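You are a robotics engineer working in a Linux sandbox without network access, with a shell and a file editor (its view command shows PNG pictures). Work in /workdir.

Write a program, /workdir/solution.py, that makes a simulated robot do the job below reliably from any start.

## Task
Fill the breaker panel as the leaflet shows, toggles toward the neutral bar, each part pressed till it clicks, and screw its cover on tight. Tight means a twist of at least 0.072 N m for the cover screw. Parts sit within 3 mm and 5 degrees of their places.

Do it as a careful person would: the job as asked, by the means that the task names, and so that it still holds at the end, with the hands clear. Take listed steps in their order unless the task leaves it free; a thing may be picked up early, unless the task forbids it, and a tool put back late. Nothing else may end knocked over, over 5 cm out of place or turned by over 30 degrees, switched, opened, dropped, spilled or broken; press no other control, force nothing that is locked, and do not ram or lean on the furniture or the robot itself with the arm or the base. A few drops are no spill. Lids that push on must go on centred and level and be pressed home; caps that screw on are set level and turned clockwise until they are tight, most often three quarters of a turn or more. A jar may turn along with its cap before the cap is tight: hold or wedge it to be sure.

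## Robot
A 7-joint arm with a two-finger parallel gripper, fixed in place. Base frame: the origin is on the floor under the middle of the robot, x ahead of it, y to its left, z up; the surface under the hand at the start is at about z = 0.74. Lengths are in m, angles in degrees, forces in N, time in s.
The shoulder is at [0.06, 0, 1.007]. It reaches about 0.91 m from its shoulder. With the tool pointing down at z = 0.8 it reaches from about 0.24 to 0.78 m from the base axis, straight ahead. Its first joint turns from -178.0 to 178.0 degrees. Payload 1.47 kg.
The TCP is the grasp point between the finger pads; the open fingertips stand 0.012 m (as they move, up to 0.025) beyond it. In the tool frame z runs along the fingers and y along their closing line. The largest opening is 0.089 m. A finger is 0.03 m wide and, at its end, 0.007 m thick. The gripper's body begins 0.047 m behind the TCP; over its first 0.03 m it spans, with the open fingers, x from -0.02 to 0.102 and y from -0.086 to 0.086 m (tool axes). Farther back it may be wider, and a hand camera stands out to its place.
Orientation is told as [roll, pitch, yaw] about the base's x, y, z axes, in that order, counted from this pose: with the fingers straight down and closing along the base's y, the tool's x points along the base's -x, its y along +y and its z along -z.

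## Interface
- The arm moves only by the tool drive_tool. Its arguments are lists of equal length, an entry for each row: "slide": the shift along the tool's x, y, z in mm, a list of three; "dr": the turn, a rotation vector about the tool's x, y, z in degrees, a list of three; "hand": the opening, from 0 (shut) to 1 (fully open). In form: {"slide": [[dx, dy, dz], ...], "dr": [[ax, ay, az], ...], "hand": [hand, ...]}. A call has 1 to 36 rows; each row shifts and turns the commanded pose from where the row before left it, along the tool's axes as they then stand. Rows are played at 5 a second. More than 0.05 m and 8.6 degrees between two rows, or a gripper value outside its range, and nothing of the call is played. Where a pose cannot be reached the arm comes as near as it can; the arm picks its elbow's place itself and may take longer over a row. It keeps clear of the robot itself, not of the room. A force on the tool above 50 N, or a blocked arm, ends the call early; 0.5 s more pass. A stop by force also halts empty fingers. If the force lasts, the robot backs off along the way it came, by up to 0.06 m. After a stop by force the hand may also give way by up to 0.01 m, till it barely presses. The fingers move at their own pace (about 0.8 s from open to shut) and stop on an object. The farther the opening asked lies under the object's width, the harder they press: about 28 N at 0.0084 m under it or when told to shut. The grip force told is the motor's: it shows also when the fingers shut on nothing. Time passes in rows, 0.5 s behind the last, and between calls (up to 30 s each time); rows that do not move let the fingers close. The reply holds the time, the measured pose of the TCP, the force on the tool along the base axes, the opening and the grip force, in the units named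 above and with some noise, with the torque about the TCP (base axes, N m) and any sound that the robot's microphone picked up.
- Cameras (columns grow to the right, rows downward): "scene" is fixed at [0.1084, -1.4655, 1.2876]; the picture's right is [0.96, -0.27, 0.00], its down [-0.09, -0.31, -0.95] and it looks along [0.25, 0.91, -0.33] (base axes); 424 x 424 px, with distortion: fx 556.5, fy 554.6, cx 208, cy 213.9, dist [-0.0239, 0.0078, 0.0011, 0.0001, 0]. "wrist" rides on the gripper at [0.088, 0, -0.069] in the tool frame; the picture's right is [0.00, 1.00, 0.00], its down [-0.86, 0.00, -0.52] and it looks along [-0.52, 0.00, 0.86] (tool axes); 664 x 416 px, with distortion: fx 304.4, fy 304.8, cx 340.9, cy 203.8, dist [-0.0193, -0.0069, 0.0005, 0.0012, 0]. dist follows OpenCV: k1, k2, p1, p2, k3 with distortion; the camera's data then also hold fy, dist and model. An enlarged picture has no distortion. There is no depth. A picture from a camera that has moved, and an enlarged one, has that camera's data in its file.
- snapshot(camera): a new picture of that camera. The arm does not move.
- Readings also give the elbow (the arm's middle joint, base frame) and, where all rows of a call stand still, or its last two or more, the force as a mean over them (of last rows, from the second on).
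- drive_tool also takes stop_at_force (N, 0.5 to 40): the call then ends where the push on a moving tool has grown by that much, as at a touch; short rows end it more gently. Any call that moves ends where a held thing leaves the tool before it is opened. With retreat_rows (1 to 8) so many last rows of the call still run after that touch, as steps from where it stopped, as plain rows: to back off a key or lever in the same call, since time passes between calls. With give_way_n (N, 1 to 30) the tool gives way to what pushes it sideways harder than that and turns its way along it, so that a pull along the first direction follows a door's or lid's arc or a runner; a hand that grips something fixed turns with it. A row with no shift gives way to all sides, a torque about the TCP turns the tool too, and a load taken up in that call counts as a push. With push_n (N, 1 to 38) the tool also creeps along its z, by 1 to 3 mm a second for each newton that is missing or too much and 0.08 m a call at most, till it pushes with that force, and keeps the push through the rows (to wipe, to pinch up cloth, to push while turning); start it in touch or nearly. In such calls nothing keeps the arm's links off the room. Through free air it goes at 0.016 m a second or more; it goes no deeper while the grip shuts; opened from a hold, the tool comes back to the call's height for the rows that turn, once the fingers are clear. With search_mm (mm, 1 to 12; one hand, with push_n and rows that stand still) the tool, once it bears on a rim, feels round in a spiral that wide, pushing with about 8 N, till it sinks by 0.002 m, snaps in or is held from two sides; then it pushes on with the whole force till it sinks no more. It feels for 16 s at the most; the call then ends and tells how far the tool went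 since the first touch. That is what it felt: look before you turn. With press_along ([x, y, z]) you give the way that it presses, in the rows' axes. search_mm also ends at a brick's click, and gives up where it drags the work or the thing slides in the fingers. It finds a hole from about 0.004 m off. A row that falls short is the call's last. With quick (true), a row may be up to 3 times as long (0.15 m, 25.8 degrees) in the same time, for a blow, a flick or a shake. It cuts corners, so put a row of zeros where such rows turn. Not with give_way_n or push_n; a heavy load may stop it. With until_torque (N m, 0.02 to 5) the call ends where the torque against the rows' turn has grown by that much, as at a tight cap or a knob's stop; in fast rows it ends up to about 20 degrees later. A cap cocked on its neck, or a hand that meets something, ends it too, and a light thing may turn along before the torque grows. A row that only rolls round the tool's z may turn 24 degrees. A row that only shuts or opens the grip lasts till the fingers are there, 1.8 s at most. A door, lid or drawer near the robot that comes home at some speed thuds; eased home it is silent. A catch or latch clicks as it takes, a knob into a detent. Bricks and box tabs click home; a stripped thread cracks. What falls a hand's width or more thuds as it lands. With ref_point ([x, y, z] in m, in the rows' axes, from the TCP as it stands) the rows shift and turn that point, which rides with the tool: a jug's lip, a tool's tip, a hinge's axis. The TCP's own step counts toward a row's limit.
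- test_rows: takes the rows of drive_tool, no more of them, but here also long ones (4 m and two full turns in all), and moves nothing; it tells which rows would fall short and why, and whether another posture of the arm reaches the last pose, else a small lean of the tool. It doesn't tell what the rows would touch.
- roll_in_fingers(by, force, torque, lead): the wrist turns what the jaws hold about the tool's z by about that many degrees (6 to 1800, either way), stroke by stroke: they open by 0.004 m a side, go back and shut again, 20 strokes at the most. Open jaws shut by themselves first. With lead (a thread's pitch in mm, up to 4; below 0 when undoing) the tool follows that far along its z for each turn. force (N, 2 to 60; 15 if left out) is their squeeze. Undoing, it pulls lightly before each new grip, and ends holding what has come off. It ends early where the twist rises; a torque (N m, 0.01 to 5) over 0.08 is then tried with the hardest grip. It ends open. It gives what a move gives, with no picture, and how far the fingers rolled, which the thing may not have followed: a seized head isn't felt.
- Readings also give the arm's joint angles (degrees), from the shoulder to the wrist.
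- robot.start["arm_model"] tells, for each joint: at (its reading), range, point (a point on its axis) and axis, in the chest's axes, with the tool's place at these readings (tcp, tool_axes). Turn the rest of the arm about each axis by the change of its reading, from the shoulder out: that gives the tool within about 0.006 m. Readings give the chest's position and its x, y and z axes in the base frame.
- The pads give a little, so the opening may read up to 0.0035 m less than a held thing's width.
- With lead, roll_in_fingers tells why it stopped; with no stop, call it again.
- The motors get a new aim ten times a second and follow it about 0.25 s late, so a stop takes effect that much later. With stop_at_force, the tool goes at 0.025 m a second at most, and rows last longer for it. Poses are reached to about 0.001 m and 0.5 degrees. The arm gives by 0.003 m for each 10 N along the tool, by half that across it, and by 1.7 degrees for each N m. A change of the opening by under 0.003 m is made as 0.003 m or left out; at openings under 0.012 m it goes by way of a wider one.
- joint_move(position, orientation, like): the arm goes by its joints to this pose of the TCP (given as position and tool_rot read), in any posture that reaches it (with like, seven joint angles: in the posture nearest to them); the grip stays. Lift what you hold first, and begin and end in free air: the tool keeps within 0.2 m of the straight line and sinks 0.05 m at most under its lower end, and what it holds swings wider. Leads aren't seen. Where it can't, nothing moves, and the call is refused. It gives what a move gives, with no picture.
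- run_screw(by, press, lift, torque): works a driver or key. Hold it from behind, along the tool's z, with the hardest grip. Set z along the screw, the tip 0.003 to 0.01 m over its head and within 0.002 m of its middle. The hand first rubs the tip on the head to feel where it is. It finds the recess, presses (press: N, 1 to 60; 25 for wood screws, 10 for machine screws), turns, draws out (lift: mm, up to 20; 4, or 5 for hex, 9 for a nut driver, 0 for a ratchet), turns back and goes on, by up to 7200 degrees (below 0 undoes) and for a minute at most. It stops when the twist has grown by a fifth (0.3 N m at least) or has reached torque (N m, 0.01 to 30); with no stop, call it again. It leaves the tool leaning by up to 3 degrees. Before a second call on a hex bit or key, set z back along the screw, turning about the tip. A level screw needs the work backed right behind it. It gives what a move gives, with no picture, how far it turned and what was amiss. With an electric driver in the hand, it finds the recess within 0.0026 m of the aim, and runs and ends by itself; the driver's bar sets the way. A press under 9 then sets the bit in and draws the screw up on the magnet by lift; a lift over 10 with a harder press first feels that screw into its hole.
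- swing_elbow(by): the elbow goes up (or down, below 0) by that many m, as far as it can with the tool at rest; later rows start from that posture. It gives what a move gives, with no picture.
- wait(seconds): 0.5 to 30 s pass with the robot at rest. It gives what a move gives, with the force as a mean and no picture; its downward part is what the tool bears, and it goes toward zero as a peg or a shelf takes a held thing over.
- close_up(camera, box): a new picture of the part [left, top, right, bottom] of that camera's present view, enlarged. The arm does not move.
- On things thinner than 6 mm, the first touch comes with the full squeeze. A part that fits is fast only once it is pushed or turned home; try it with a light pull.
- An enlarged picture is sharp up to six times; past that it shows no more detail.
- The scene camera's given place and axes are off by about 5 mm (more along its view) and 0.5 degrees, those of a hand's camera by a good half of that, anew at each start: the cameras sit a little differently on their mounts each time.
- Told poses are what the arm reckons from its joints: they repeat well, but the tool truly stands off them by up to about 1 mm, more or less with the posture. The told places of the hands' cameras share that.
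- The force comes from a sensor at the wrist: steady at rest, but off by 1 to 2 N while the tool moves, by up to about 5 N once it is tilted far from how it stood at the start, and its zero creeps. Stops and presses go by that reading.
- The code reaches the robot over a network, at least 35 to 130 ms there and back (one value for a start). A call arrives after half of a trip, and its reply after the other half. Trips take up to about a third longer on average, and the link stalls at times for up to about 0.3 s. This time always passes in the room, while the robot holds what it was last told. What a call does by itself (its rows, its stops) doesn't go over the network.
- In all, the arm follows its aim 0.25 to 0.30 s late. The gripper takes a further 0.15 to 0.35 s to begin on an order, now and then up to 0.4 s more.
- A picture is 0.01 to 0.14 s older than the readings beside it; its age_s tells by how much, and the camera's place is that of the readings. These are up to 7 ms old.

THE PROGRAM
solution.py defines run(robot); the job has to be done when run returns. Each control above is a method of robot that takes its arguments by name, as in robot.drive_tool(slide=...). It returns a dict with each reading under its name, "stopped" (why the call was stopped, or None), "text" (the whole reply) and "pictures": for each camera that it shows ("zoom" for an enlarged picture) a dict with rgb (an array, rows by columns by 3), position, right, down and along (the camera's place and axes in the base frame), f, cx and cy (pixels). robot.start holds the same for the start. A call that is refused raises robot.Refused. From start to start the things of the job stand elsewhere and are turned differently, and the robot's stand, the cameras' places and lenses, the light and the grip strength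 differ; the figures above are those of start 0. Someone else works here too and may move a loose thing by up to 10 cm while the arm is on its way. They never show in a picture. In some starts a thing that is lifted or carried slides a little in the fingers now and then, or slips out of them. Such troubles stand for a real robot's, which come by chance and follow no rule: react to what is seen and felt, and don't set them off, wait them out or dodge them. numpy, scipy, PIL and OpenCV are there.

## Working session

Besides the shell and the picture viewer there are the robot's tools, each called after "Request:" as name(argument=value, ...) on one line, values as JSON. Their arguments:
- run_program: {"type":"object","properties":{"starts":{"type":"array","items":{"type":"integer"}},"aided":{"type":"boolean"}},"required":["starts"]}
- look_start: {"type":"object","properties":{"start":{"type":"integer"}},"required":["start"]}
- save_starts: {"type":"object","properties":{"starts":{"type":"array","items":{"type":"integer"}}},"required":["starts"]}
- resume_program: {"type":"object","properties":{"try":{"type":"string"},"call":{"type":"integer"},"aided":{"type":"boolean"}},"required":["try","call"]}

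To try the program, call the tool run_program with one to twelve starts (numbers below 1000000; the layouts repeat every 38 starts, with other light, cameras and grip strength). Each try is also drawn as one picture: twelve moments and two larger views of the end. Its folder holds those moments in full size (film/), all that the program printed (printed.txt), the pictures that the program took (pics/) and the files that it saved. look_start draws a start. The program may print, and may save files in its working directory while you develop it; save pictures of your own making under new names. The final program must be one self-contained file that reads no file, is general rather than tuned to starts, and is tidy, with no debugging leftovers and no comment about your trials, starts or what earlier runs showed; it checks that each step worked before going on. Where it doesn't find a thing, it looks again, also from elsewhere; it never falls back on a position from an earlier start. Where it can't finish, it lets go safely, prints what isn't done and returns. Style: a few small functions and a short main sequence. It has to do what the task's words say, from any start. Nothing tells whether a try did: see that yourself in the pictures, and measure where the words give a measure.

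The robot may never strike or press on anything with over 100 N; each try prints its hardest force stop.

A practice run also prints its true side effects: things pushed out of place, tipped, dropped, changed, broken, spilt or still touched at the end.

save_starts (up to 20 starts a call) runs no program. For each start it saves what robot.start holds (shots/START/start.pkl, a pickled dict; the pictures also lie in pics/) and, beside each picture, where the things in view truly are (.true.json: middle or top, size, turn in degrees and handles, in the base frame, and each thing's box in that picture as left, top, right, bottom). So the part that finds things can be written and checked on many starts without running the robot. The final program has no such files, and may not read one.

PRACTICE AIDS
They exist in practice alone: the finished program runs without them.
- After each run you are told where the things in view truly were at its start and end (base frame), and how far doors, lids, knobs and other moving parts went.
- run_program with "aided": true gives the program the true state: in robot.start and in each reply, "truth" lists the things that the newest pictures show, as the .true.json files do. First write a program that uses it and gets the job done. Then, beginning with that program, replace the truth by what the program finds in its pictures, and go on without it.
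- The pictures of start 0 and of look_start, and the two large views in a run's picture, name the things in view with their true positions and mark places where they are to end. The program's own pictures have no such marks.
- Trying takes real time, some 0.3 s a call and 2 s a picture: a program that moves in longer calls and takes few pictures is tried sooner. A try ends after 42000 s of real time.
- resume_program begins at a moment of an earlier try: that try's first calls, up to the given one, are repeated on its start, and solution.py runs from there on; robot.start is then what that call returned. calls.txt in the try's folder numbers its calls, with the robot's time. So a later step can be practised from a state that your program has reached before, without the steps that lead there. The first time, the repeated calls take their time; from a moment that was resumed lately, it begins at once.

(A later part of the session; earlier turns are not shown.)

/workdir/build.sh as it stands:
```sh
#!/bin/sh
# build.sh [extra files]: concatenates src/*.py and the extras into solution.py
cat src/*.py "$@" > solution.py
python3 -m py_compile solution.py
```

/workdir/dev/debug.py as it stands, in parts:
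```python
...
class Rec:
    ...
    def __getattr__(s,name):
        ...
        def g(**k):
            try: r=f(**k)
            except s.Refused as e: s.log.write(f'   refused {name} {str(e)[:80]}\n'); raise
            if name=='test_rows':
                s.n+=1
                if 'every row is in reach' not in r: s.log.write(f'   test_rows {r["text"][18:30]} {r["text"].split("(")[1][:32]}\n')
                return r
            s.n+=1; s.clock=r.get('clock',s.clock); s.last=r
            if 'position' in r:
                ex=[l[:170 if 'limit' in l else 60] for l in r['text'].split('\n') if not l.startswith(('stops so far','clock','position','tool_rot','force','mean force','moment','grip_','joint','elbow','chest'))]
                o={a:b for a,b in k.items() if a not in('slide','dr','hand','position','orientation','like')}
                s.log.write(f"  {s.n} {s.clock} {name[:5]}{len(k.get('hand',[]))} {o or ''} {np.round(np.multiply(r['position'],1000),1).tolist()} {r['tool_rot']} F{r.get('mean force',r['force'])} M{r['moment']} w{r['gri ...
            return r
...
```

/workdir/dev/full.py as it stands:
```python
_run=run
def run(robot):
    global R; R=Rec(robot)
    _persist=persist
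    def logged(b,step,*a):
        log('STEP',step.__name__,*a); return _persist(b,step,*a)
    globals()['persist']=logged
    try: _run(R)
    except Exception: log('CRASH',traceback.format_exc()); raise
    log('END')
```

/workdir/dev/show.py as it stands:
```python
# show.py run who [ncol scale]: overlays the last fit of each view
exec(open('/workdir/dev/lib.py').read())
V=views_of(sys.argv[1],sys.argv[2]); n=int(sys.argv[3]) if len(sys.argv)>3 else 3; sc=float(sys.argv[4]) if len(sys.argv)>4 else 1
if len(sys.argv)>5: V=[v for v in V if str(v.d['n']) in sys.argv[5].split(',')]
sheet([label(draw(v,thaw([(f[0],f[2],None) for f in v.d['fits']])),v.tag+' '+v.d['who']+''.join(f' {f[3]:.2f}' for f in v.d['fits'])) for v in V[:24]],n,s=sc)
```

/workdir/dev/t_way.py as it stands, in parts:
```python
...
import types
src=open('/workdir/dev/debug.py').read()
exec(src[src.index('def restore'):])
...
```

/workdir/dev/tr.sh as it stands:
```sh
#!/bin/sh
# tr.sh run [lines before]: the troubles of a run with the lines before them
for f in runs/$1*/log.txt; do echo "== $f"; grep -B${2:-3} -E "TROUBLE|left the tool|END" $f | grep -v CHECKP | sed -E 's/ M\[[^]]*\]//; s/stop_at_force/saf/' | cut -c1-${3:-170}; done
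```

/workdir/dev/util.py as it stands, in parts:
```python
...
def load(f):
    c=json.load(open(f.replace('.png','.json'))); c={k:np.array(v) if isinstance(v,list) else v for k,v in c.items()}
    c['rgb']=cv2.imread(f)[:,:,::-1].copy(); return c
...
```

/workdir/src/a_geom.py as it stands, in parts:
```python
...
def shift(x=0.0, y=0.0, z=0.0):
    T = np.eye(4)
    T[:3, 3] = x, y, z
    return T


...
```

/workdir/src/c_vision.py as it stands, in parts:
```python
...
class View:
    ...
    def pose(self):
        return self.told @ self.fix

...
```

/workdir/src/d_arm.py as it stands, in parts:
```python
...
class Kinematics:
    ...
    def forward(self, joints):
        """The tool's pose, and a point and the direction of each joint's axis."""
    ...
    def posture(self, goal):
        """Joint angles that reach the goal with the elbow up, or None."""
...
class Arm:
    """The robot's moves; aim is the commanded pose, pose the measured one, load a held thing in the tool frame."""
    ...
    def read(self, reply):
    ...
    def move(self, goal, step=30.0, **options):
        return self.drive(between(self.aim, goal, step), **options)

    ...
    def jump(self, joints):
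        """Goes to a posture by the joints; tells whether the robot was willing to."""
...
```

```bash
cd /workdir; dev/tr.sh 034_start38 5 200; dev/tr.sh 034_start41 4 190;  dev/tr.sh 034_start47 4 190
```

```text
== runs/034_start38/log.txt
  32 57.0 drive2  [641.2, 126.3, 907.6] [-0.1, 18.1, -176.4] F[-0.11, 0.39, -0.55] w28.1 
  33 60.1 joint0  [699.5, 78.2, 837.0] [-0.1, 29.7, -93.8] F[1.2, 0.2, -0.1] w28.1 
[34 60.1] fit take bar q 0.93 [-0.0, -0.0, 0.0, -0.0, 0.0, 0.0]
  35 64.8 drive15 {'saf': 5} [701.6, 115.8, 771.6] [0.1, 30.2, -93.6] F[1.2, 0.2, 0.0] w28.1 
  36 66.4 drive2  [701.7, 115.7, 771.7] [0.1, 30.2, -93.6] F[1.24, 0.12, -0.17] w0.0 
[36 66.4] take TROUBLE the fingers missed the bar part
--
  271 543.9 drive2  [370.3, 322.3, 786.4] [0.4, 74.9, -89.8] F[1.63, 0.78, -0.56] w83.5 ['the wrist leant on something, up to 21 N', 'hardest press of base, trunk or arm so far: 55 N']
  272 545.4 drive5  [360.2, 288.3, 805.2] [-0.1, 76.4, -88.1] F[1.6, 0.8, -0.3] w83.5 ['the forearm leant on something, up to 50 N', 'hardest press of base, trunk or arm so far: 55 N', 'stopped in row
[272 545.4] next_move red [370.0, 340.0, 775.0] w 38 flaw 0.0 slant 0.0 cpu 0.01
  273 547.0 drive2  [360.6, 288.2, 804.8] [-0.3, 76.5, -88.2] F[1.58, 0.78, -0.23] w49.7 ['the forearm leant on something, up to 11 N', 'hardest press of base, trunk or arm so far: 55 N']
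  274 548.4 joint0  [363.0, 288.2, 816.0] [-0.4, 76.4, -88.4] F[1.9, 0.6, -0.1] w49.7 ['the forearm leant on something, up to 34 N', 'hardest press of base, trunk or arm so far: 55 N', 'stopped: the a
[274 548.4] take TROUBLE the arm was stopped: the arm was blocked; the commanded pose is now the measured one
--
  295 585.8 drive2  [314.0, 333.1, 932.1] [0.1, 17.9, -176.4] F[-0.25, -0.11, -0.82] w50.0 ['hardest press of base, trunk or arm so far: 55 N']
  296 587.9 joint0  [374.9, 332.1, 885.3] [0.0, 0.0, 91.9] F[-0.2, -0.5, -0.2] w50.0 ['hardest press of base, trunk or arm so far: 55 N']
[297 587.9] fit take red q 0.91 [0.2, 0.1, 0.0, 0.0, 0.0, 0.2]
  298 592.5 drive15 {'saf': 5} [374.0, 331.8, 809.8] [-0.1, 0.0, 92.1] F[-0.2, -0.3, -0.3] w50.0 ['hardest press of base, trunk or arm so far: 55 N']
  299 594.7 drive2  [374.2, 332.0, 810.0] [-0.1, 0.0, 92.1] F[-0.26, -0.3, -0.02] w38.2 ['hardest press of base, trunk or arm so far: 55 N']
  301 596.8 drive28  [374.5, 332.0, 887.4] [-0.1, 0.2, 92.1] F[-0.2, -0.3, 0.2] w12.2 ['hardest press of base, trunk or arm so far: 55 N', 'stopped in row 6: the held thing left the tool; the commande
[301 596.8] press_home TROUBLE the red part has slipped out
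--
  783 1526.6 drive8  [535.8, -241.2, 895.6] [0.1, 0.1, 100.6] F[-0.7, -1.1, -0.1] w14.8 ['hardest press of base, trunk or arm so far: 55 N']
  784 1527.6 joint0  [529.4, -215.6, 879.0] [-0.2, -11.9, 103.6] F[0.0, -0.9, 0.0] w14.8 ['hardest press of base, trunk or arm so far: 55 N']
  786 1530.3 joint0  [513.7, -248.6, 878.6] [-0.1, -11.8, -156.4] F[-1.1, -1.0, 0.5] w14.8 ['hardest press of base, trunk or arm so far: 55 N']
[787 1530.3] fit head_height screw q 0.95 [-0.3, 0.0, -2.7, 0.0, 0.0, 0.0]
  788 1532.8 drive4 {'saf': 10} [513.0, -248.3, 917.8] [-0.1, -11.8, -156.5] F[-1.1, -0.9, 0.4] w14.8 ['hardest press of base, trunk or arm so far: 55 N']
[788 1532.8] END
== runs/034_start41/log.txt
  82 177.7 joint0  [533.6, 159.3, 830.1] [0.0, -29.9, -127.6] F[-0.5, 0.4, -0.2] w84.3 
[83 177.7] fit take blue q 0.84 [0.5, 0.7, 0.0, 0.0, -0.0, -0.1]
  84 182.8 drive15 {'saf': 5} [510.8, 130.6, 765.2] [0.1, -29.9, -127.7] F[-0.3, 0.2, -0.2] w84.3 
  85 185.2 drive2  [511.7, 131.3, 768.6] [0.1, -29.8, -127.6] F[-0.6, 1.23, 5.39] w0.0 
[85 185.2] take TROUBLE the fingers missed the blue part
--
  115 247.8 drive2  [451.4, 80.6, 803.5] [-0.1, 60.4, 180.0] F[-1.23, 0.47, 0.01] w49.7 
  116 249.3 joint0  [460.6, 83.0, 863.7] [-0.1, 60.4, 179.9] F[-1.6, 0.8, -0.1] w49.7 
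  117 253.4 joint0  [524.4, 80.0, 884.6] [0.3, -0.2, 0.0] F[-0.2, 0.3, -0.2] w49.7 
[118 253.4] fit take blue q 0.11 [-0.1, 0.1, 0.0, 0.0, 0.0, -2.7]
[118 253.4] take TROUBLE the blue part is not where it was
--
  204 434.7 drive3  [333.4, 495.7, 822.3] [0.0, 0.9, 134.9] F[1.5, -2.4, -2.3] w38.1 
  205 435.6 drive1  [332.9, 496.5, 822.0] [-0.1, 1.0, 134.9] F[-0.5, -3.6, 4.2] w38.1 ['heard: pop']
  206 436.4 drive1  [332.9, 496.2, 821.8] [-0.3, 0.8, 134.9] F[-2.7, -6.3, 10.5] w38.1 
  207 437.5 drive2  [333.5, 496.5, 830.8] [-0.1, 0.9, 134.9] F[1.9, -1.1, -1.6] w38.1 ['heard: snap']
[207 437.5] press_home TROUBLE the red part did not click
--
[519 1019.1] glide False cpu 0.06
  521 1021.5 drive8  [488.8, 100.9, 916.6] [0.2, 0.0, -1.5] F[-0.2, -0.3, -1.1] w8.8 
[521 1021.5] glide True cpu 0.02
   refused joint_move it found no way there; nothing moved
[521 1021.5] recover TROUBLE no clear way for the arm
--
  1025 1960.9 joint0  [417.9, 387.4, 877.7] [-0.2, -11.9, 175.1] F[0.5, -0.2, -1.1] w14.7 
  1027 1963.7 joint0  [443.9, 361.3, 878.2] [0.1, -11.7, -84.7] F[-0.1, 0.0, -0.7] w14.7 
[1028 1963.7] fit head_height screw q 0.98 [0.6, -0.4, -3.0, 0.0, 0.0, -0.0]
  1029 1966.4 drive4 {'saf': 10} [444.1, 361.1, 918.2] [0.1, -11.7, -84.8] F[0.0, 0.3, -0.5] w14.7 
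[1029 1966.4] END
== runs/034_start47/log.txt
  332 648.7 joint0  [451.9, 242.9, 849.0] [0.0, -0.2, -179.1] F[-0.5, -0.1, 0.3] w24.4 
[333 648.7] fit take cover q 0.99 [0.0, -0.2, 0.0, 0.0, 0.0, -0.0]
  334 654.1 drive15 {'saf': 5} [452.4, 242.7, 773.8] [0.0, -0.2, -179.1] F[-0.3, -0.3, 0.2] w24.4 
  335 655.7 drive2  [452.4, 242.7, 773.9] [0.0, -0.2, -179.1] F[-0.31, -0.21, 0.25] w0.0 
[335 655.7] take TROUBLE the fingers missed the cover part
--
  685 1319.2 joint0  [525.5, -116.5, 877.8] [0.1, -12.0, 113.8] F[-0.5, -0.4, -0.2] w14.9 
  687 1321.8 joint0  [515.1, -151.5, 878.0] [-0.2, -11.9, -146.2] F[-0.6, 0.3, 0.3] w14.9 
[688 1321.8] fit head_height screw q 0.97 [-0.4, 0.4, -2.7, 0.0, 0.0, 0.0]
  689 1324.1 drive4 {'saf': 10} [515.8, -151.5, 917.6] [-0.2, -11.9, -146.3] F[-0.7, 0.1, -0.2] w14.9 
[689 1324.1] END
```

```bash
cd /workdir; dev/tr.sh 034_start45 4 190 | head -40; grep -n -E "STEP|TROUBLE|next_move|locate|left the|check_load" runs/034_start40/log.txt | tail -48 | cut -c1-190
```

```text
== runs/034_start45/log.txt
  313 611.7 joint0  [555.0, 121.8, 829.8] [-0.1, -30.0, 137.2] F[-0.9, 0.2, -1.2] w84.5 
[314 611.7] fit take red q 0.87 [-0.7, 0.1, 0.0, 0.0, 0.0, 0.1]
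  315 616.8 drive16 {'saf': 5} [527.2, 147.4, 765.7] [-0.1, -29.9, 137.1] F[-1.1, 0.1, -0.4] w84.5 
  316 619.0 drive2  [529.1, 146.1, 768.6] [-0.2, -29.9, 137.1] F[-1.7, -1.26, 5.05] w0.0 
[316 619.0] take TROUBLE the fingers missed the red part
--
[442 830.3] glide False cpu 0.07
  444 832.7 drive9  [471.7, 181.0, 917.0] [0.3, 0.2, -2.9] F[0.2, -0.2, -0.1] w8.8 
[444 832.7] glide True cpu 0.01
   refused joint_move it found no way there; nothing moved
[444 832.7] recover TROUBLE no clear way for the arm
--
[549 939.2] glide False cpu 1.5
  551 944.2 drive5  [332.9, 466.1, 966.1] [-0.4, -0.1, 155.5] F[0.23, -0.32, 0.17] w8.8 
[551 944.2] glide False cpu 0.01
   refused joint_move it found no way there; nothing moved
[551 944.2] recover TROUBLE no clear way for the arm
--
[582 945.7] glide False cpu 1.48
  584 950.7 drive5  [331.3, 463.6, 974.5] [-0.4, -0.1, 155.5] F[0.0, -0.2, 0.0] w8.8 
[584 950.7] glide False cpu 0.01
   refused joint_move it found no way there; nothing moved
[584 950.7] recover TROUBLE no clear way for the arm
--
[615 951.8] glide False cpu 1.43
  617 956.7 drive5  [330.6, 463.6, 974.7] [-0.2, 0.4, 155.6] F[0.0, -0.1, 0.1] w8.8 
[617 956.7] glide False cpu 0.01
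   refused joint_move it found no way there; nothing moved
[617 956.7] recover TROUBLE no clear way for the arm
--
[648 958.1] glide False cpu 1.45
  650 962.9 drive5  [329.9, 462.4, 977.1] [-0.2, -0.1, 155.6] F[0.1, -0.1, 0.4] w8.8 
[650 962.9] glide False cpu 0.01
   refused joint_move it found no way there; nothing moved
[650 962.9] recover TROUBLE no clear way for the arm
--
[681 964.0] glide False cpu 1.36
  683 969.4 drive5  [329.0, 462.2, 976.6] [0.0, -0.3, 155.5] F[0.0, -0.1, -0.1] w8.8 
[683 969.4] glide False cpu 0.01
206:[196 406.4] fit check_load green q 0.88 [0.6, -0.0, -0.6, -0.0, 0.1, 0.0]
211:[200 415.7] next_move green [170.0, -440.0, 775.0] w 38 flaw 0.0 slant 0.0 cpu 0.01
224:[213 445.1] fit check_load green q 0.97 [0.4, -0.0, -0.4, 0.0, -0.2, 0.0]
227:[215 450.1] fit check_load green q 0.79 [0.0, 0.0, -0.2, 0.0, -0.2, 0.0]
234:[221 456.0] fit check_load green q 0.78 [-0.0, -0.0, -0.1, -0.0, -0.1, 0.0]
245:[230 466.7] STEP fit_breaker white 0.0
247:[232 468.0] locate white [458.2, -200.7, 770.5] up [0.0, 0.0, 1.0]
248:[232 468.0] next_move white [458.0, -201.0, 770.0] w 72 flaw 16.5 slant 15.0 -> 15.0 [190.0, -440.0, 770.0] cpu 2.43
256:[240 488.7] fit check_load white q 0.88 [1.3, -0.1, 1.9, 0.0, 2.0, 0.0]
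257:  241 491.8 drive12 {'stop_at_force': 5} [199.5, -448.9, 817.2] [-0.2, -16.3, 135.8] F[0.6, -0.5, 0.0] M[0.05, 0.07, 0.05] w56.7 ['stopped in row 9: the held thing left the tool; the com
258:[241 491.8] put TROUBLE the white part has slipped out
270:[258 519.4] locate white [233.5, -487.1, 752.2] up [0.0, 1.0, 0.0]
271:[258 519.4] next_move white [233.0, -487.0, 752.0] w 72 flaw 3.5 slant 30.0 -> 60.0 [190.0, -440.0, 770.0] cpu 0.12
279:[266 537.0] fit check_load white q 0.8 [0.4, 0.0, -0.5, 0.0, -0.1, -0.0]
284:[270 546.9] next_move white [190.0, -440.0, 770.0] w 38 flaw 0.0 slant 0.0 cpu 0.01
291:  278 566.5 drive36  [263.9, -393.4, 910.4] [-0.1, 0.3, 45.1] F[-0.1, -0.1, 0.1] M[-0.01, -0.02, 0.02] w9.6 ['heard: thud', 'stopped in row 26: the held thing left the tool; the command'
292:[278 566.5] press_home TROUBLE the white part has slipped out
305:[295 595.8] locate white [209.5, -433.2, 770.5] up [0.0, 0.0, 1.0]
306:[295 595.8] next_move white [209.0, -433.0, 770.0] w 38 flaw 0.0 slant 0.0 cpu 0.01
318:[307 619.8] fit check_load white q 0.9 [0.1, -0.1, -0.4, -0.0, -0.1, -0.0]
321:[309 624.9] fit check_load white q 0.71 [0.1, -0.0, -0.3, -0.0, -0.4, 0.0]
327:[314 629.9] fit check_load white q 0.79 [-0.1, -0.0, 0.2, 0.0, 0.0, 0.0]
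333:[319 634.9] fit check_load white q 0.72 [-0.0, -0.0, -0.1, 0.0, -0.0, -0.0]
339:[323 640.0] press_home TROUBLE the white part did not click
341:  325 646.3 joint0  [353.7, -394.4, 892.9] [0.7, -1.0, 168.8] F[-3.8, -2.1, 0.9] M[0.16, -0.44, 0.02] w10.4 ['heard: thud', 'stopped: the held thing left the tool; the commanded pose is'
342:[325 646.3] recover TROUBLE the white part has slipped out
355:[342 676.1] locate white [330.5, -330.4, 752.2] up [0.0, 1.0, 0.0]
356:[342 676.1] next_move white [330.0, -330.0, 752.0] w 72 flaw 3.5 slant 30.0 -> 60.0 [190.0, -440.0, 770.0] cpu 0.11
364:[350 697.1] fit check_load white q 0.83 [0.1, -0.5, -7.7, -0.0, 8.3, 0.0]
369:[354 708.1] next_move white [190.0, -440.0, 770.0] w 38 flaw 0.0 slant 0.0 cpu 0.01
377:  363 729.1 drive36  [197.7, -444.7, 909.6] [-0.1, -0.1, 70.3] F[-0.4, -0.4, 0.4] M[0.05, -0.08, 0.02] w0.0 ['heard: thud', 'stopped in row 20: the held thing left the tool; the command'
378:[363 729.1] press_home TROUBLE the white part has slipped out
388:[378 752.7] locate white [208.8, -428.6, 770.5] up [0.0, 0.0, 1.0]
389:[378 752.7] next_move white [209.0, -429.0, 770.0] w 38 flaw 0.0 slant 0.0 cpu 0.01
397:[386 771.8] fit check_load white q 0.91 [0.1, -0.1, -0.6, -0.0, -0.3, 0.0]
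400:[388 776.7] fit check_load white q 0.74 [-0.0, -0.0, -0.2, 0.0, -0.4, -0.0]
406:[393 781.6] fit check_load white q 0.74 [-0.1, -0.0, 0.1, -0.0, 0.0, -0.0]
412:[398 786.4] fit check_load white q 0.77 [0.1, -0.0, -0.2, -0.0, -0.1, 0.0]
418:[402 791.3] press_home TROUBLE the white part did not click
436:[424 832.8] locate white [209.0, -428.1, 770.5] up [0.0, 0.0, 1.0]
437:[424 832.8] next_move white [209.0, -428.0, 770.0] w 38 flaw 0.0 slant 0.0 cpu 0.01
445:[432 851.6] fit check_load white q 0.89 [0.1, -0.1, 6.3, 0.0, 0.4, -0.0]
448:[434 855.9] fit check_load white q 0.82 [0.0, 0.0, -0.3, -0.0, -0.5, -0.0]
454:[439 860.7] fit check_load white q 0.79 [-0.0, -0.0, 0.0, 0.0, 0.1, 0.0]
460:[444 865.5] fit check_load white q 0.79 [-0.0, -0.0, -0.0, 0.0, -0.0, -0.0]
466:[448 870.5] press_home TROUBLE the white part did not click
468:  450 876.1 joint0  [208.8, -433.0, 884.9] [0.2, 0.2, 88.9] F[-0.2, -1.1, 0.9] M[0.16, -0.05, 0.04] w0.0 ['stopped: the held thing left the tool; the commanded pose is']
469:[450 876.1] recover TROUBLE the white part has slipped out
```

```bash
cd /workdir; sed -n '/^\[26[0-9] /,/^  27[5-9]/p' runs/034_start38/log.txt | cut -c1-230 | head -30; echo; sed -n '/^\[19[0-9] /,/^  21[0-2]/p' runs/034_start41/log.txt | sed -E 's/stop_at_force/saf/'| cut -c1-170 | tail -32
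```

```text
[262 518.6] fit take red q 0.95 [0.2, -0.3, 0.0, 0.0, 0.0, 0.1]
  263 523.4 drive15 {'stop_at_force': 5} [672.3, -100.9, 769.8] [0.0, -15.1, 155.4] F[0.3, -0.5, 0.7] M[0.06, -0.01, -0.02] w83.5 
  264 525.3 drive2  [672.4, -101.1, 770.1] [0.0, -15.1, 155.3] F[0.16, -0.48, 0.52] M[0.09, -0.06, -0.03] w72.0 
  266 534.2 drive36  [369.4, 322.4, 847.4] [-0.2, 41.8, -132.6] F[0.8, 0.2, -2.2] M[0.02, 0.02, 0.05] w72.0 
  267 536.4 drive8  [370.3, 321.9, 848.4] [-0.9, 75.0, -90.9] F[1.5, 0.9, -1.5] M[0.0, 0.04, 0.19] w72.0 
[267 536.4] glide True cpu 0.26
[268 536.4] fit check_load red q 0.89 [0.6, -0.1, 0.1, -0.0, 0.0, -0.0]
  269 540.5 drive13 {'stop_at_force': 5} [370.2, 322.6, 787.4] [-0.9, 75.0, -91.1] F[1.6, 0.7, -1.3] M[-0.02, 0.04, 0.23] w72.0 
  270 542.2 drive13 {'stop_at_force': 2.5} [370.3, 322.4, 786.5] [0.4, 74.9, -89.8] F[1.5, 0.8, -1.5] M[-0.01, 0.03, 0.2] w72.0 ['the wrist leant on something, up to 56 N', 'hardest press of base, trunk or arm so far: 55 N', 'stop
  271 543.9 drive2  [370.3, 322.3, 786.4] [0.4, 74.9, -89.8] F[1.63, 0.78, -0.56] M[-0.02, 0.04, 0.22] w83.5 ['the wrist leant on something, up to 21 N', 'hardest press of base, trunk or arm so far: 55 N']
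  272 545.4 drive5  [360.2, 288.3, 805.2] [-0.1, 76.4, -88.1] F[1.6, 0.8, -0.3] M[0.02, 0.03, 0.21] w83.5 ['the forearm leant on something, up to 50 N', 'hardest press of base, trunk or arm so far: 55 N', 'stopped in row 5: the ar
[272 545.4] next_move red [370.0, 340.0, 775.0] w 38 flaw 0.0 slant 0.0 cpu 0.01
  273 547.0 drive2  [360.6, 288.2, 804.8] [-0.3, 76.5, -88.2] F[1.58, 0.78, -0.23] M[0.01, 0.03, 0.22] w49.7 ['the forearm leant on something, up to 11 N', 'hardest press of base, trunk or arm so far: 55 N']
  274 548.4 joint0  [363.0, 288.2, 816.0] [-0.4, 76.4, -88.4] F[1.9, 0.6, -0.1] M[-0.01, 0.04, 0.23] w49.7 ['the forearm leant on something, up to 34 N', 'hardest press of base, trunk or arm so far: 55 N', 'stopped: the arm was bl
[274 548.4] take TROUBLE the arm was stopped: the arm was blocked; the commanded pose is now the measured one
  275 549.8 drive2  [363.2, 288.2, 816.1] [-0.2, 76.4, -88.2] F[1.65, 0.8, -0.1] M[-0.01, 0.04, 0.22] w61.6 ['the forearm leant on something, up to 4 N', 'hardest press of base, trunk or arm so far: 55 N']

[190 415.5] fit check_load red q 0.87 [0.3, 0.4, 0.4, 0.0, -0.2, -0.0]
[190 415.5] fit line_up panel q 1.0 [-0.4, 0.9, 0.0, 0.0, 0.0, 0.0]
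  191 420.3 drive16 {'saf': 5} [335.6, 492.7, 829.6] [0.2, -0.1, 134.6] F[-0.6, 0.0, -1.4] M[-0.01, -0.1, 0.0] w38.1 
[192 420.3] fit check_load red q 0.72 [0.0, 0.0, -0.2, -0.0, -0.3, 0.0]
[192 420.3] fit line_up panel q 0.89 [0.9, -0.8, 0.0, 0.0, 0.0, 0.0]
  193 422.6 drive3  [334.3, 494.8, 821.8] [-0.2, 0.4, 134.6] F[-0.3, 0.1, -1.7] M[-0.03, -0.06, -0.01] w38.1 
  194 423.5 drive1  [333.8, 495.0, 821.3] [-0.2, 0.3, 134.7] F[-2.0, -3.3, 4.9] M[-0.1, -0.03, 0.01] w38.1 
  195 424.3 drive1  [333.7, 494.8, 821.1] [-0.5, 0.2, 134.7] F[-3.6, -5.6, 10.6] M[-0.05, -0.03, 0.03] w38.1 
  196 425.4 drive2  [333.7, 494.5, 830.3] [-0.2, 0.3, 134.6] F[-0.5, 0.1, -1.7] M[-0.03, -0.09, 0.0] w38.1 
[197 425.4] fit check_load red q 0.71 [0.0, -0.0, -0.0, 0.0, -0.0, -0.0]
[197 425.4] fit line_up panel q 0.89 [-0.1, -0.1, 0.0, 0.0, 0.0, 0.0]
  198 427.7 drive3  [333.7, 494.6, 822.4] [-0.2, 0.4, 134.7] F[-0.7, 0.0, -1.3] M[0.0, -0.12, -0.01] w38.1 
  199 428.6 drive1  [333.8, 494.7, 821.1] [-0.2, 0.3, 134.7] F[-2.0, -2.3, 3.2] M[-0.04, -0.1, 0.01] w38.1 
  200 429.4 drive1  [332.9, 494.3, 820.4] [-0.5, 0.2, 134.7] F[-2.8, -4.1, 8.3] M[-0.04, -0.03, 0.03] w38.1 
  201 430.3 drive1  [332.7, 494.0, 820.1] [-0.6, 0.2, 134.9] F[-4.5, -6.4, 14.8] M[0.07, 0.0, 0.06] w38.1 
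  202 431.8 drive3  [333.2, 493.1, 828.1] [0.3, 0.5, 134.7] F[-1.4, -0.5, -2.8] M[0.02, -0.21, 0.0] w38.1 
[203 431.8] fit check_load red q 0.73 [-0.2, -0.0, 0.0, 0.0, -0.5, 0.0]
[203 431.8] fit line_up panel q 0.93 [-0.2, 1.6, 0.0, 0.0, 0.0, 0.0]
  204 434.7 drive3  [333.4, 495.7, 822.3] [0.0, 0.9, 134.9] F[1.5, -2.4, -2.3] M[-0.05, -0.15, 0.06] w38.1 
  205 435.6 drive1  [332.9, 496.5, 822.0] [-0.1, 1.0, 134.9] F[-0.5, -3.6, 4.2] M[-0.13, -0.13, -0.01] w38.1 ['heard: pop']
  206 436.4 drive1  [332.9, 496.2, 821.8] [-0.3, 0.8, 134.9] F[-2.7, -6.3, 10.5] M[-0.04, -0.1, -0.01] w38.1 
  207 437.5 drive2  [333.5, 496.5, 830.8] [-0.1, 0.9, 134.9] F[1.9, -1.1, -1.6] M[-0.03, -0.15, 0.02] w38.1 ['heard: snap']
[207 437.5] press_home TROUBLE the red part did not click
  208 440.5 drive8  [333.6, 496.3, 905.4] [0.0, 0.8, 134.8] F[-0.5, 0.3, -1.7] M[-0.06, -0.08, -0.01] w38.1 
  209 443.2 joint0  [525.0, 76.7, 885.1] [0.1, 0.0, 30.2] F[-0.4, -0.1, -1.6] M[0.01, -0.06, 0.0] w38.1 
  210 449.2 drive26 {'saf': 3} [524.7, 76.4, 810.0] [0.1, -0.1, 30.2] F[-0.3, 0.3, 0.1] M[-0.04, 0.0, 0.0] w38.1 ['stopped in row 26: the force on the tool changed by as 
```

```bash
cd /workdir; sed -n '316,340p' runs/034_start40/log.txt | sed -E 's/stop_at_force/saf/'| cut -c1-170; sed -n '230,244p' runs/034_start40/log.txt | cut -c1-170; python3 dev/show.py 034_start40 line_up 3 0.8 221,307,309,314,388,434
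```

```text
  306 619.8 drive13  [599.6, -157.8, 910.2] [-0.1, -0.1, 44.9] F[-0.8, -0.3, -0.1] M[0.02, -0.14, 0.02] w38.0 
[306 619.8] glide True cpu 0.63
[307 619.8] fit check_load white q 0.9 [0.1, -0.1, -0.4, -0.0, -0.1, -0.0]
[307 619.8] fit line_up panel q 1.0 [0.2, 0.5, 0.0, 0.0, 0.0, 0.0]
  308 624.9 drive17 {'saf': 5} [599.6, -156.6, 830.0] [-0.1, -0.1, 45.0] F[-0.7, 0.0, 0.0] M[0.0, -0.13, 0.03] w38.0 
[309 624.9] fit check_load white q 0.71 [0.1, -0.0, -0.3, -0.0, -0.4, 0.0]
[309 624.9] fit line_up panel q 0.93 [-0.1, -0.4, 0.0, 0.0, 0.0, -0.0]
  310 627.2 drive3  [601.9, -154.7, 820.9] [-0.1, 0.7, 45.0] F[-1.1, -0.4, 0.1] M[0.0, -0.09, 0.05] w38.0 
  311 628.0 drive1  [602.0, -154.9, 820.9] [-0.2, 0.7, 45.0] F[-3.7, 0.1, 4.9] M[0.04, -0.08, 0.04] w38.0 
  312 628.9 drive1  [601.6, -154.5, 820.6] [-0.4, 0.6, 45.0] F[-5.5, 0.3, 10.4] M[0.03, -0.12, 0.06] w38.0 
  313 629.9 drive2  [601.8, -154.5, 829.5] [0.0, 0.8, 45.0] F[-1.3, -0.5, -0.3] M[-0.01, -0.09, 0.04] w38.0 
[314 629.9] fit check_load white q 0.79 [-0.1, -0.0, 0.2, 0.0, 0.0, 0.0]
[314 629.9] fit line_up panel q 0.99 [-0.3, -0.0, 0.0, 0.0, 0.0, 0.0]
  315 632.0 drive3  [601.8, -155.0, 821.8] [-0.1, 0.7, 45.0] F[-1.1, -0.6, -0.1] M[-0.02, -0.12, 0.03] w38.0 
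  316 632.9 drive1  [602.0, -155.2, 821.0] [-0.1, 0.7, 45.0] F[-4.2, 0.2, 6.0] M[0.03, -0.07, 0.04] w38.0 
  317 633.7 drive1  [601.7, -154.9, 820.7] [-0.5, 0.6, 45.0] F[-5.5, 0.0, 11.0] M[0.01, -0.09, 0.07] w38.0 
  318 634.9 drive2  [601.6, -154.8, 829.6] [0.0, 0.8, 45.0] F[-0.8, -0.2, 0.1] M[0.01, -0.1, 0.03] w38.0 
[319 634.9] fit check_load white q 0.72 [-0.0, -0.0, -0.1, 0.0, -0.0, -0.0]
[319 634.9] fit line_up panel q 0.98 [-0.0, 0.0, 0.0, 0.0, 0.0, -0.0]
  320 637.1 drive3  [601.9, -155.1, 820.8] [-0.1, 0.7, 45.0] F[-1.0, -0.5, 0.3] M[0.04, -0.11, 0.04] w38.0 
  321 637.9 drive1  [602.0, -155.1, 820.6] [-0.1, 0.7, 45.0] F[-3.2, 0.3, 5.1] M[0.04, -0.06, 0.04] w38.0 
  322 638.7 drive1  [601.7, -155.0, 820.4] [-0.4, 0.6, 45.1] F[-5.9, 1.5, 11.6] M[0.04, -0.07, 0.07] w38.0 
  323 640.0 drive2  [601.4, -155.0, 830.2] [-0.1, 0.8, 44.9] F[-0.7, -0.2, 0.1] M[0.01, -0.12, 0.02] w38.0 
[323 640.0] press_home TROUBLE the white part did not click
  324 642.3 drive8  [601.5, -154.3, 904.2] [0.0, 0.7, 45.0] F[-0.6, -0.1, 0.0] M[0.01, -0.1, 0.03] w38.0 
  217 453.2 drive1  [620.0, -137.0, 820.6] [-0.1, 0.4, 45.0] F[-2.6, -1.2, 3.3] M[-0.05, 0.0, -0.04] w38.0 
  218 454.0 drive1  [619.8, -137.1, 820.5] [-0.2, 0.3, 45.1] F[-5.0, 0.1, 9.0] M[0.0, -0.03, -0.02] w38.0 
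  219 454.8 drive1  [619.6, -137.0, 820.4] [-0.3, 0.2, 45.1] F[-5.6, -0.4, 14.9] M[0.08, 0.09, 0.05] w38.0 
  220 456.0 drive3  [620.0, -136.7, 829.0] [0.2, 0.4, 45.2] F[-0.3, -0.5, -1.0] M[0.06, -0.05, 0.01] w38.0 
[221 456.0] fit check_load green q 0.78 [-0.0, -0.0, -0.1, -0.0, -0.1, 0.0]
[221 456.0] fit line_up panel q 0.87 [-0.2, -0.2, 0.0, 0.0, 0.0, 0.0]
  222 458.5 drive3  [619.9, -137.1, 822.1] [0.1, 0.3, 45.1] F[-0.5, -0.6, -0.8] M[0.04, -0.03, 0.01] w38.0 
  223 459.3 drive1  [619.8, -136.7, 817.6] [0.2, 0.4, 45.1] F[-0.7, -0.8, -0.8] M[0.05, -0.05, 0.01] w38.0 
  224 460.1 drive1  [620.1, -137.1, 817.4] [0.1, 0.4, 45.1] F[-2.8, -0.2, 4.9] M[0.07, 0.08, -0.03] w38.0 
  225 460.9 drive1  [620.1, -137.0, 817.2] [0.1, 0.3, 45.0] F[-4.0, -0.5, 10.3] M[0.11, 0.17, -0.06] w38.0 
  226 461.8 drive1  [620.0, -137.0, 817.1] [0.0, 0.3, 45.0] F[-5.7, 0.2, 16.4] M[0.15, 0.24, -0.08] w38.0 
  227 462.6 drive1  [619.2, -137.3, 816.2] [-0.1, 0.1, 45.0] F[-6.0, 0.5, 20.4] M[0.24, 0.29, -0.08] w38.0 ['heard: snap']
  228 463.4 drive1  [619.2, -137.2, 816.2] [-0.1, 0.1, 45.0] F[-0.7, -0.8, 0.4] M[0.1, -0.03, 0.01] w38.0 
  229 464.9 drive2  [619.2, -137.3, 816.2] [-0.1, 0.1, 45.0] F[-0.33, -0.58, 0.33] M[0.08, -0.07, 0.02] w50.4 
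  230 466.7 drive6  [619.3, -136.3, 891.8] [-0.1, 0.0, 45.0] F[-0.1, -0.4, 0.0] M[0.06, -0.03, 0.02] w50.4 
```

View /tmp/a.png

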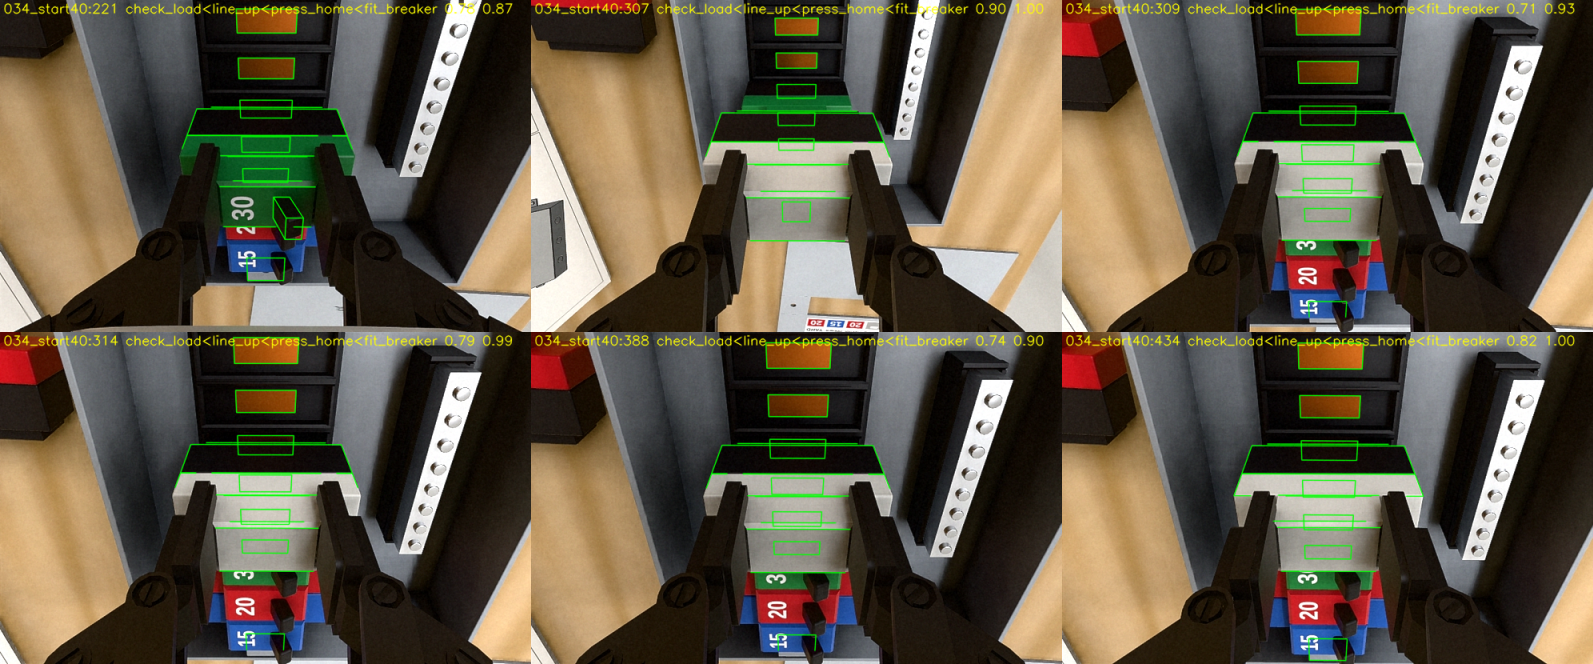

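```bash
cd /workdir; ls runs/034_start38 | grep -v '^v0' ; sed -n '266,270p' runs/034_start38/calls.txt | cut -c1-300; grep -c pop runs/0*/log.txt | grep -v ':0'; grep -l leant runs/0*/log.txt; grep -h -o "heard: [a-z, ]*" runs/0*/log.txt | sort | uniq -c; sed -n '/^\[5[01][0-9] /,/^  52[0-2]/p' runs/034_start41/log.txt | cut -c1-150 | tail -5; grep -n -B14 -m1 "recover TROUBLE" runs/034_start41/log.txt | head -3 | cut -c1-150; grep -B42 -m1 "recover TROUBLE" runs/034_start45/log.txt | grep -v test_rows | cut -c1-150;  grep -B42 -m1 "recover TROUBLE" runs/034_start45/log.txt | grep  test_rows | cut -c1-150 | sort | uniq -c | sort -rn | head -5
```

```text
calls.txt
film
film.png
log.txt
pics
printed.txt
solution.py
views.pkl
266 534.2 s drive_tool
267 536.4 s drive_tool
268 536.5 s close_up
269 540.5 s drive_tool
270 542.2 s drive_tool
runs/030_start9/log.txt:1
runs/034_start41/log.txt:1
runs/033_start0/log.txt
runs/034_start38/log.txt
      2 heard: pop
    158 heard: snap
     13 heard: thud
   refused joint_move it found no way there; nothing moved
  518 1017.6 drive36  [443.0, 192.8, 850.7] [0.2, 0.0, -1.4] F[-0.4, 0.3, -0.6] M[-0.03, -0.06, 0.02] w8.8 
  519 1019.1 drive4  [489.5, 101.8, 803.9] [0.2, -0.1, -1.5] F[-0.2, -0.3, -1.0] M[0.07, -0.05, 0.03] w8.8 
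[519 1019.1] glide False cpu 0.06
  521 1021.5 drive8  [488.8, 100.9, 916.6] [0.2, 0.0, -1.5] F[-0.2, -0.3, -1.1] M[0.06, -0.05, 0.02] w8.8 
549-   test_rows row 1, 3, 4, row 1: joint 5, 6 at its end 
550-   test_rows row 1, 2, 3, row 1: joint 5, 6 at its end 
551-[513 997.5] glide False cpu 1.63
[408 789.9] fit take screw q 0.95 [0.3, -0.8, 0.0, -0.0, 0.0, 1.0]
  409 793.7 drive15 {'stop_at_force': 5} [471.8, 181.5, 769.3] [-0.2, 0.2, -2.9] F[0.0, -0.2, 0.1] M[0.03, -0.01, 0.02] w21.3 
  410 795.6 drive8 {'stop_at_force': 2} [471.9, 181.7, 765.5] [-0.1, 0.2, -3.0] F[0.1, -0.2, 0.4] M[0.01, 0.03, 0.03] w21.3 ['stopped in row 7: the fo
  411 797.1 drive2  [471.9, 181.7, 765.5] [-0.1, 0.2, -3.0] F[0.23, -0.09, 0.11] M[0.0, 0.04, 0.03] w8.8 
  416 807.0 drive36  [471.4, 180.6, 866.8] [-0.2, 77.4, 162.3] F[2.8, 1.1, -0.4] M[-0.06, 0.04, -0.26] w8.8 
  417 810.8 drive14  [325.1, 468.7, 881.1] [-0.4, 80.1, 155.1] F[2.9, 0.9, 0.3] M[-0.01, 0.12, -0.27] w8.8 ['out of reach, approached as far as the ar
[417 810.8] glide False cpu 0.56
  418 812.5 drive5  [325.0, 468.7, 956.3] [-0.6, 80.1, 155.1] F[3.2, 0.9, 0.1] M[-0.03, 0.08, -0.29] w8.8 
   refused joint_move it found no way there; nothing moved
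[436 812.5] glide False cpu 1.03
  438 818.7 drive15  [325.1, 468.7, 955.8] [0.0, -0.2, 155.6] F[0.4, -0.1, 0.2] M[0.02, 0.06, 0.01] w8.8 
[438 818.7] glide True cpu 0.03
   refused joint_move it found no way there; nothing moved
  439 820.4 drive8  [324.0, 467.4, 976.0] [-0.3, 0.0, 155.5] F[-0.1, 0.0, 0.0] M[0.01, -0.01, 0.02] w8.8 ['out of reach, approached as far as the arm 
   refused joint_move it found no way there; nothing moved
  441 828.7 drive36  [460.3, 203.5, 800.1] [0.2, -0.2, -2.7] F[-0.1, 0.1, 0.4] M[-0.01, -0.01, 0.0] w8.8 
  442 830.3 drive1  [471.6, 181.1, 785.1] [0.1, -0.3, -2.8] F[0.2, -0.2, -0.1] M[0.03, 0.04, 0.01] w8.8 
[442 830.3] glide False cpu 0.07
  444 832.7 drive9  [471.7, 181.0, 917.0] [0.3, 0.2, -2.9] F[0.2, -0.2, -0.1] M[0.03, 0.03, 0.02] w8.8 
[444 832.7] glide True cpu 0.01
   refused joint_move it found no way there; nothing moved
[444 832.7] recover TROUBLE no clear way for the arm
      4    test_rows row 1, 2, 3, row 1: joint 6 at its end 
      3    test_rows row 4, 5, 6  row 4: joint 6 at its end 
      3    test_rows row 3, 4, 5  row 3: joint 6 at its end 
      3    test_rows row 2, 3, 4  row 2: joint 6 at its end 
      1    test_rows row 7, 8, 9, row 7: joint 7 at its end 
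```

```bash
cd /workdir; python3 - <<'E'
import re
s=open('dev/debug.py').read()
s=s.replace("""w{r['grip_width']*1000:.1f} {ex or ''}""","""w{r['grip_width']*1000:.1f} J{[round(j) for j in r['joint angles']]} {ex or ''}""")
s=s.replace("('stops so far','clock'","('stops so far','hardest press','clock'")
open('dev/debug.py','w').write(s)
E
cat > dev/m7.py <<'E'
def run(robot):
    global R
    st=robot.start
    print({k:st[k] for k in ('position','tool_rot','joint angles','elbow')}, 'arm_model' in st)
    import pickle
    full=pickle.load(open('/workdir/shots/0/start.pkl','rb')) if 'arm_model' not in st else st
    print(full['arm_model']['range'])
    R=robot=Rec(robot); st['arm_model']=full['arm_model']
    arm=Arm(robot); arm.opening=0
    K=arm.kinematics
    print('points',K.forward(arm.joints)[1].round().tolist())
    g=K.posture(arm.pose); print('planned',None if g is None else np.degrees(g).round())
    arm.move(shift(z=90)@arm.pose); print(np.degrees(arm.joints).round())
    goal=np.array([arm.joints[0],-0.3,0,1.5,0,1.8,0.]) if g is None else K.posture(arm.pose)
    first=arm.joints
    for j in np.linspace(first,goal,7)[1:]:
        ok=arm.jump(j); print(ok,np.degrees(j).round(),np.degrees(arm.joints).round(),arm.pose[:3,3].round())
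E
./build.sh dev/debug.py dev/m7.py
```

```text
(no output)
```

Request:
resume_program(try="034_start38", call=269)

```text
start 38: the program ran to its end; ended at 551 s after 7 calls; force stops 0; side effects: panel slot1 is still touched; picture: runs/035_start38/film.png
truly, at the start (base frame, m): panel cover middle [0.521, 0.219, 0.75], turned 71.0 degrees; fifteen amp breaker middle [0.463, -0.371, 0.752], turned 20.0 degrees; twenty amp breaker middle [0.658, -0.102, 0.752], turned -25.0 degrees; thirty amp breaker middle [0.609, -0.637, 0.752], turned -41.0 degrees; blank filler middle [0.411, -0.581, 0.752], turned -123.0 degrees; twenty amp breaker middle [0.337, -0.219, 0.752], turned 91.0 degrees; fifteen amp breaker middle [0.364, -0.097, 0.752], turned 52.0 degrees; twenty amp breaker middle [0.664, -0.237, 0.752], turned -109.0 degrees; neutral bar middle [0.702, 0.13, 0.746], turned -94.0 degrees
truly, at the end (base frame, m): panel cover middle [0.521, 0.219, 0.75], turned 71.0 degrees; fifteen amp breaker middle [0.463, -0.371, 0.752], turned 20.0 degrees; twenty amp breaker middle [0.369, 0.34, 0.874], turned -90.0 degrees; thirty amp breaker middle [0.535, -0.105, 0.782], turned -90.0 degrees; blank filler middle [0.535, -0.13, 0.778], turned 90.0 degrees; twenty amp breaker middle [0.535, -0.079, 0.783], turned -90.0 degrees; fifteen amp breaker middle [0.535, -0.054, 0.782], turned -90.0 degrees; twenty amp breaker middle [0.664, -0.237, 0.752], turned -109.0 degrees; neutral bar middle [0.457, -0.13, 0.768], turned 90.0 degrees
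{'position': [0.3705, 0.3222, 0.7873], 'tool_rot': [-0.8, 75.0, -90.9], 'joint angles': [-143.4, -60.4, 158.5, 129.0, -65.7, -95.0, 1.2], 'elbow': [0.295, 0.1511, 1.109]} True
[[-175.0, 175.0], [-116.0, 118.0], [-175.0, 175.0], [-3.0, 181.0], [-175.0, 175.0], [-95.0, 178.0], [-175.0, 175.0]]
points [[60.0, 0.0, 1007.0], [60.0, 0.0, 1007.0], [264.0, 152.0, 1152.0], [295.0, 151.0, 1109.0], [372.0, 64.0, 778.0], [372.0, 64.0, 778.0], [371.0, 177.0, 826.0]]
planned [  24.   26.   -5.  144.  107.   74. -169.]
[-140.  -43.  153.  137.  -71.  -91.    9.]
True [-113.  -35.  127.  139.  -42.  -64.  -18.] [-111.  -36.  124.  139.  -42.  -66.  -16.] [517. 310. 906.]
True [-85. -26. 100. 141. -13. -38. -46.] [-85. -27.  99. 141. -15. -38. -44.] [ 606.  222. 1019.]
True [-58. -18.  74. 143.  16. -11. -73.] [-58. -18.  72. 144.   5. -11. -64.] [ 601.  119. 1020.]
True [ -31.  -10.   48.  145.   45.   15. -101.] [ -31.  -10.   49.  145.   45.   16. -101.] [521. 124. 909.]
True [  -3.   -1.   22.  147.   74.   42. -128.] [  -9.   -1.   27.  147.   74.   42. -128.] [412. 229. 848.]
True [  24.    7.   -4.  149.  102.   69. -156.] [  23.    7.   -2.  149.  103.   68. -156.] [369. 322. 877.]
```

Request:
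resume_program(try="034_start45", call=417)

```text
start 45: the program ran to its end; ended at 822 s after 7 calls; force stops 0; side effects: panel screw1 is still touched; picture: runs/036_start45/film.png
truly, at the start (base frame, m): panel cover middle [0.135, 0.647, 0.75], turned 169.0 degrees; fifteen amp breaker middle [0.824, 0.152, 0.752], turned -114.0 degrees; twenty amp breaker middle [0.243, 0.31, 0.752], turned -161.0 degrees; thirty amp breaker middle [0.467, 0.209, 0.752], turned -151.0 degrees; blank filler middle [0.707, 0.003, 0.752], turned 59.0 degrees; twenty amp breaker middle [0.536, 0.14, 0.752], turned 137.0 degrees; fifteen amp breaker middle [0.505, 0.017, 0.752], turned 15.0 degrees; twenty amp breaker middle [0.412, 0.105, 0.752], turned 114.0 degrees; neutral bar middle [0.424, 0.602, 0.746], turned -22.0 degrees; cover screw middle [0.674, 0.097, 0.743], turned -124.0 degrees; cover screw middle [0.526, 0.301, 0.743], turned -28.0 degrees
truly, at the end (base frame, m): panel cover middle [0.382, 0.41, 0.802], turned -45.0 degrees; fifteen amp breaker middle [0.436, 0.392, 0.782], turned -45.0 degrees; twenty amp breaker middle [0.364, 0.464, 0.782], turned -45.0 degrees; thirty amp breaker middle [0.382, 0.446, 0.782], turned -45.0 degrees; blank filler middle [0.4, 0.428, 0.777], turned 135.0 degrees; twenty amp breaker middle [0.453, 0.374, 0.782], turned -45.0 degrees; fifteen amp breaker middle [0.346, 0.482, 0.782], turned -45.0 degrees; twenty amp breaker middle [0.418, 0.41, 0.782], turned -45.0 degrees; cover screw middle [0.674, 0.097, 0.743], turned -124.0 degrees; cover screw middle [0.342, 0.46, 0.948], turned 141.0 degrees; breaker panel leaflet middle [0.649, 0.591, 0.873], turned -43.0 degrees; cross screwdriver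 middle [0.666, 0.322, 0.755], turned -51.0 degrees
{'position': [0.325, 0.4685, 0.8808], 'tool_rot': [-0.4, 80.1, 155.1], 'joint angles': [90.7, 89.0, -31.0, 28.3, 137.0, -95.0, -65.5], 'elbow': [0.0831, 0.294, 0.967]} True
[[-175.0, 175.0], [-116.0, 118.0], [-175.0, 175.0], [-3.0, 181.0], [-175.0, 175.0], [-95.0, 178.0], [-175.0, 175.0]]
points [[60.0, 0.0, 1007.0], [60.0, 0.0, 1007.0], [57.0, 293.0, 1012.0], [84.0, 294.0, 967.0], [128.0, 634.0, 892.0], [128.0, 634.0, 892.0], [191.0, 530.0, 907.0]]
planned [ 96.  43. -12.  96. -62.  90. 139.]
[ 97.  76. -41.  42. 143. -90. -72.]
True [ 97.  69. -36.  52. 108. -59. -38.] [ 95.  68. -32.  51. 105. -61. -38.] [ 400.  607. 1058.]
True [ 97.  61. -31.  61.  74. -28.  -4.] [ 95.  61. -29.  60.  74. -29.  -6.] [ 358.  759. 1066.]
True [ 96.  54. -26.  70.  39.   3.  30.] [ 96.  54. -25.  70.  38.   2.  31.] [258. 812. 966.]
True [ 96.  47. -21.  79.   4.  33.  64.] [ 96.  47. -20.  79.   3.  34.  65.] [206. 720. 849.]
True [ 95.  40. -16.  88. -30.  64.  98.] [ 95.  40. -15.  88. -31.  65.  99.] [254. 565. 838.]
True [ 95.  33. -11.  98. -65.  95. 132.] [ 95.  33. -10.  98. -65.  96. 132.] [325. 468. 971.]
```

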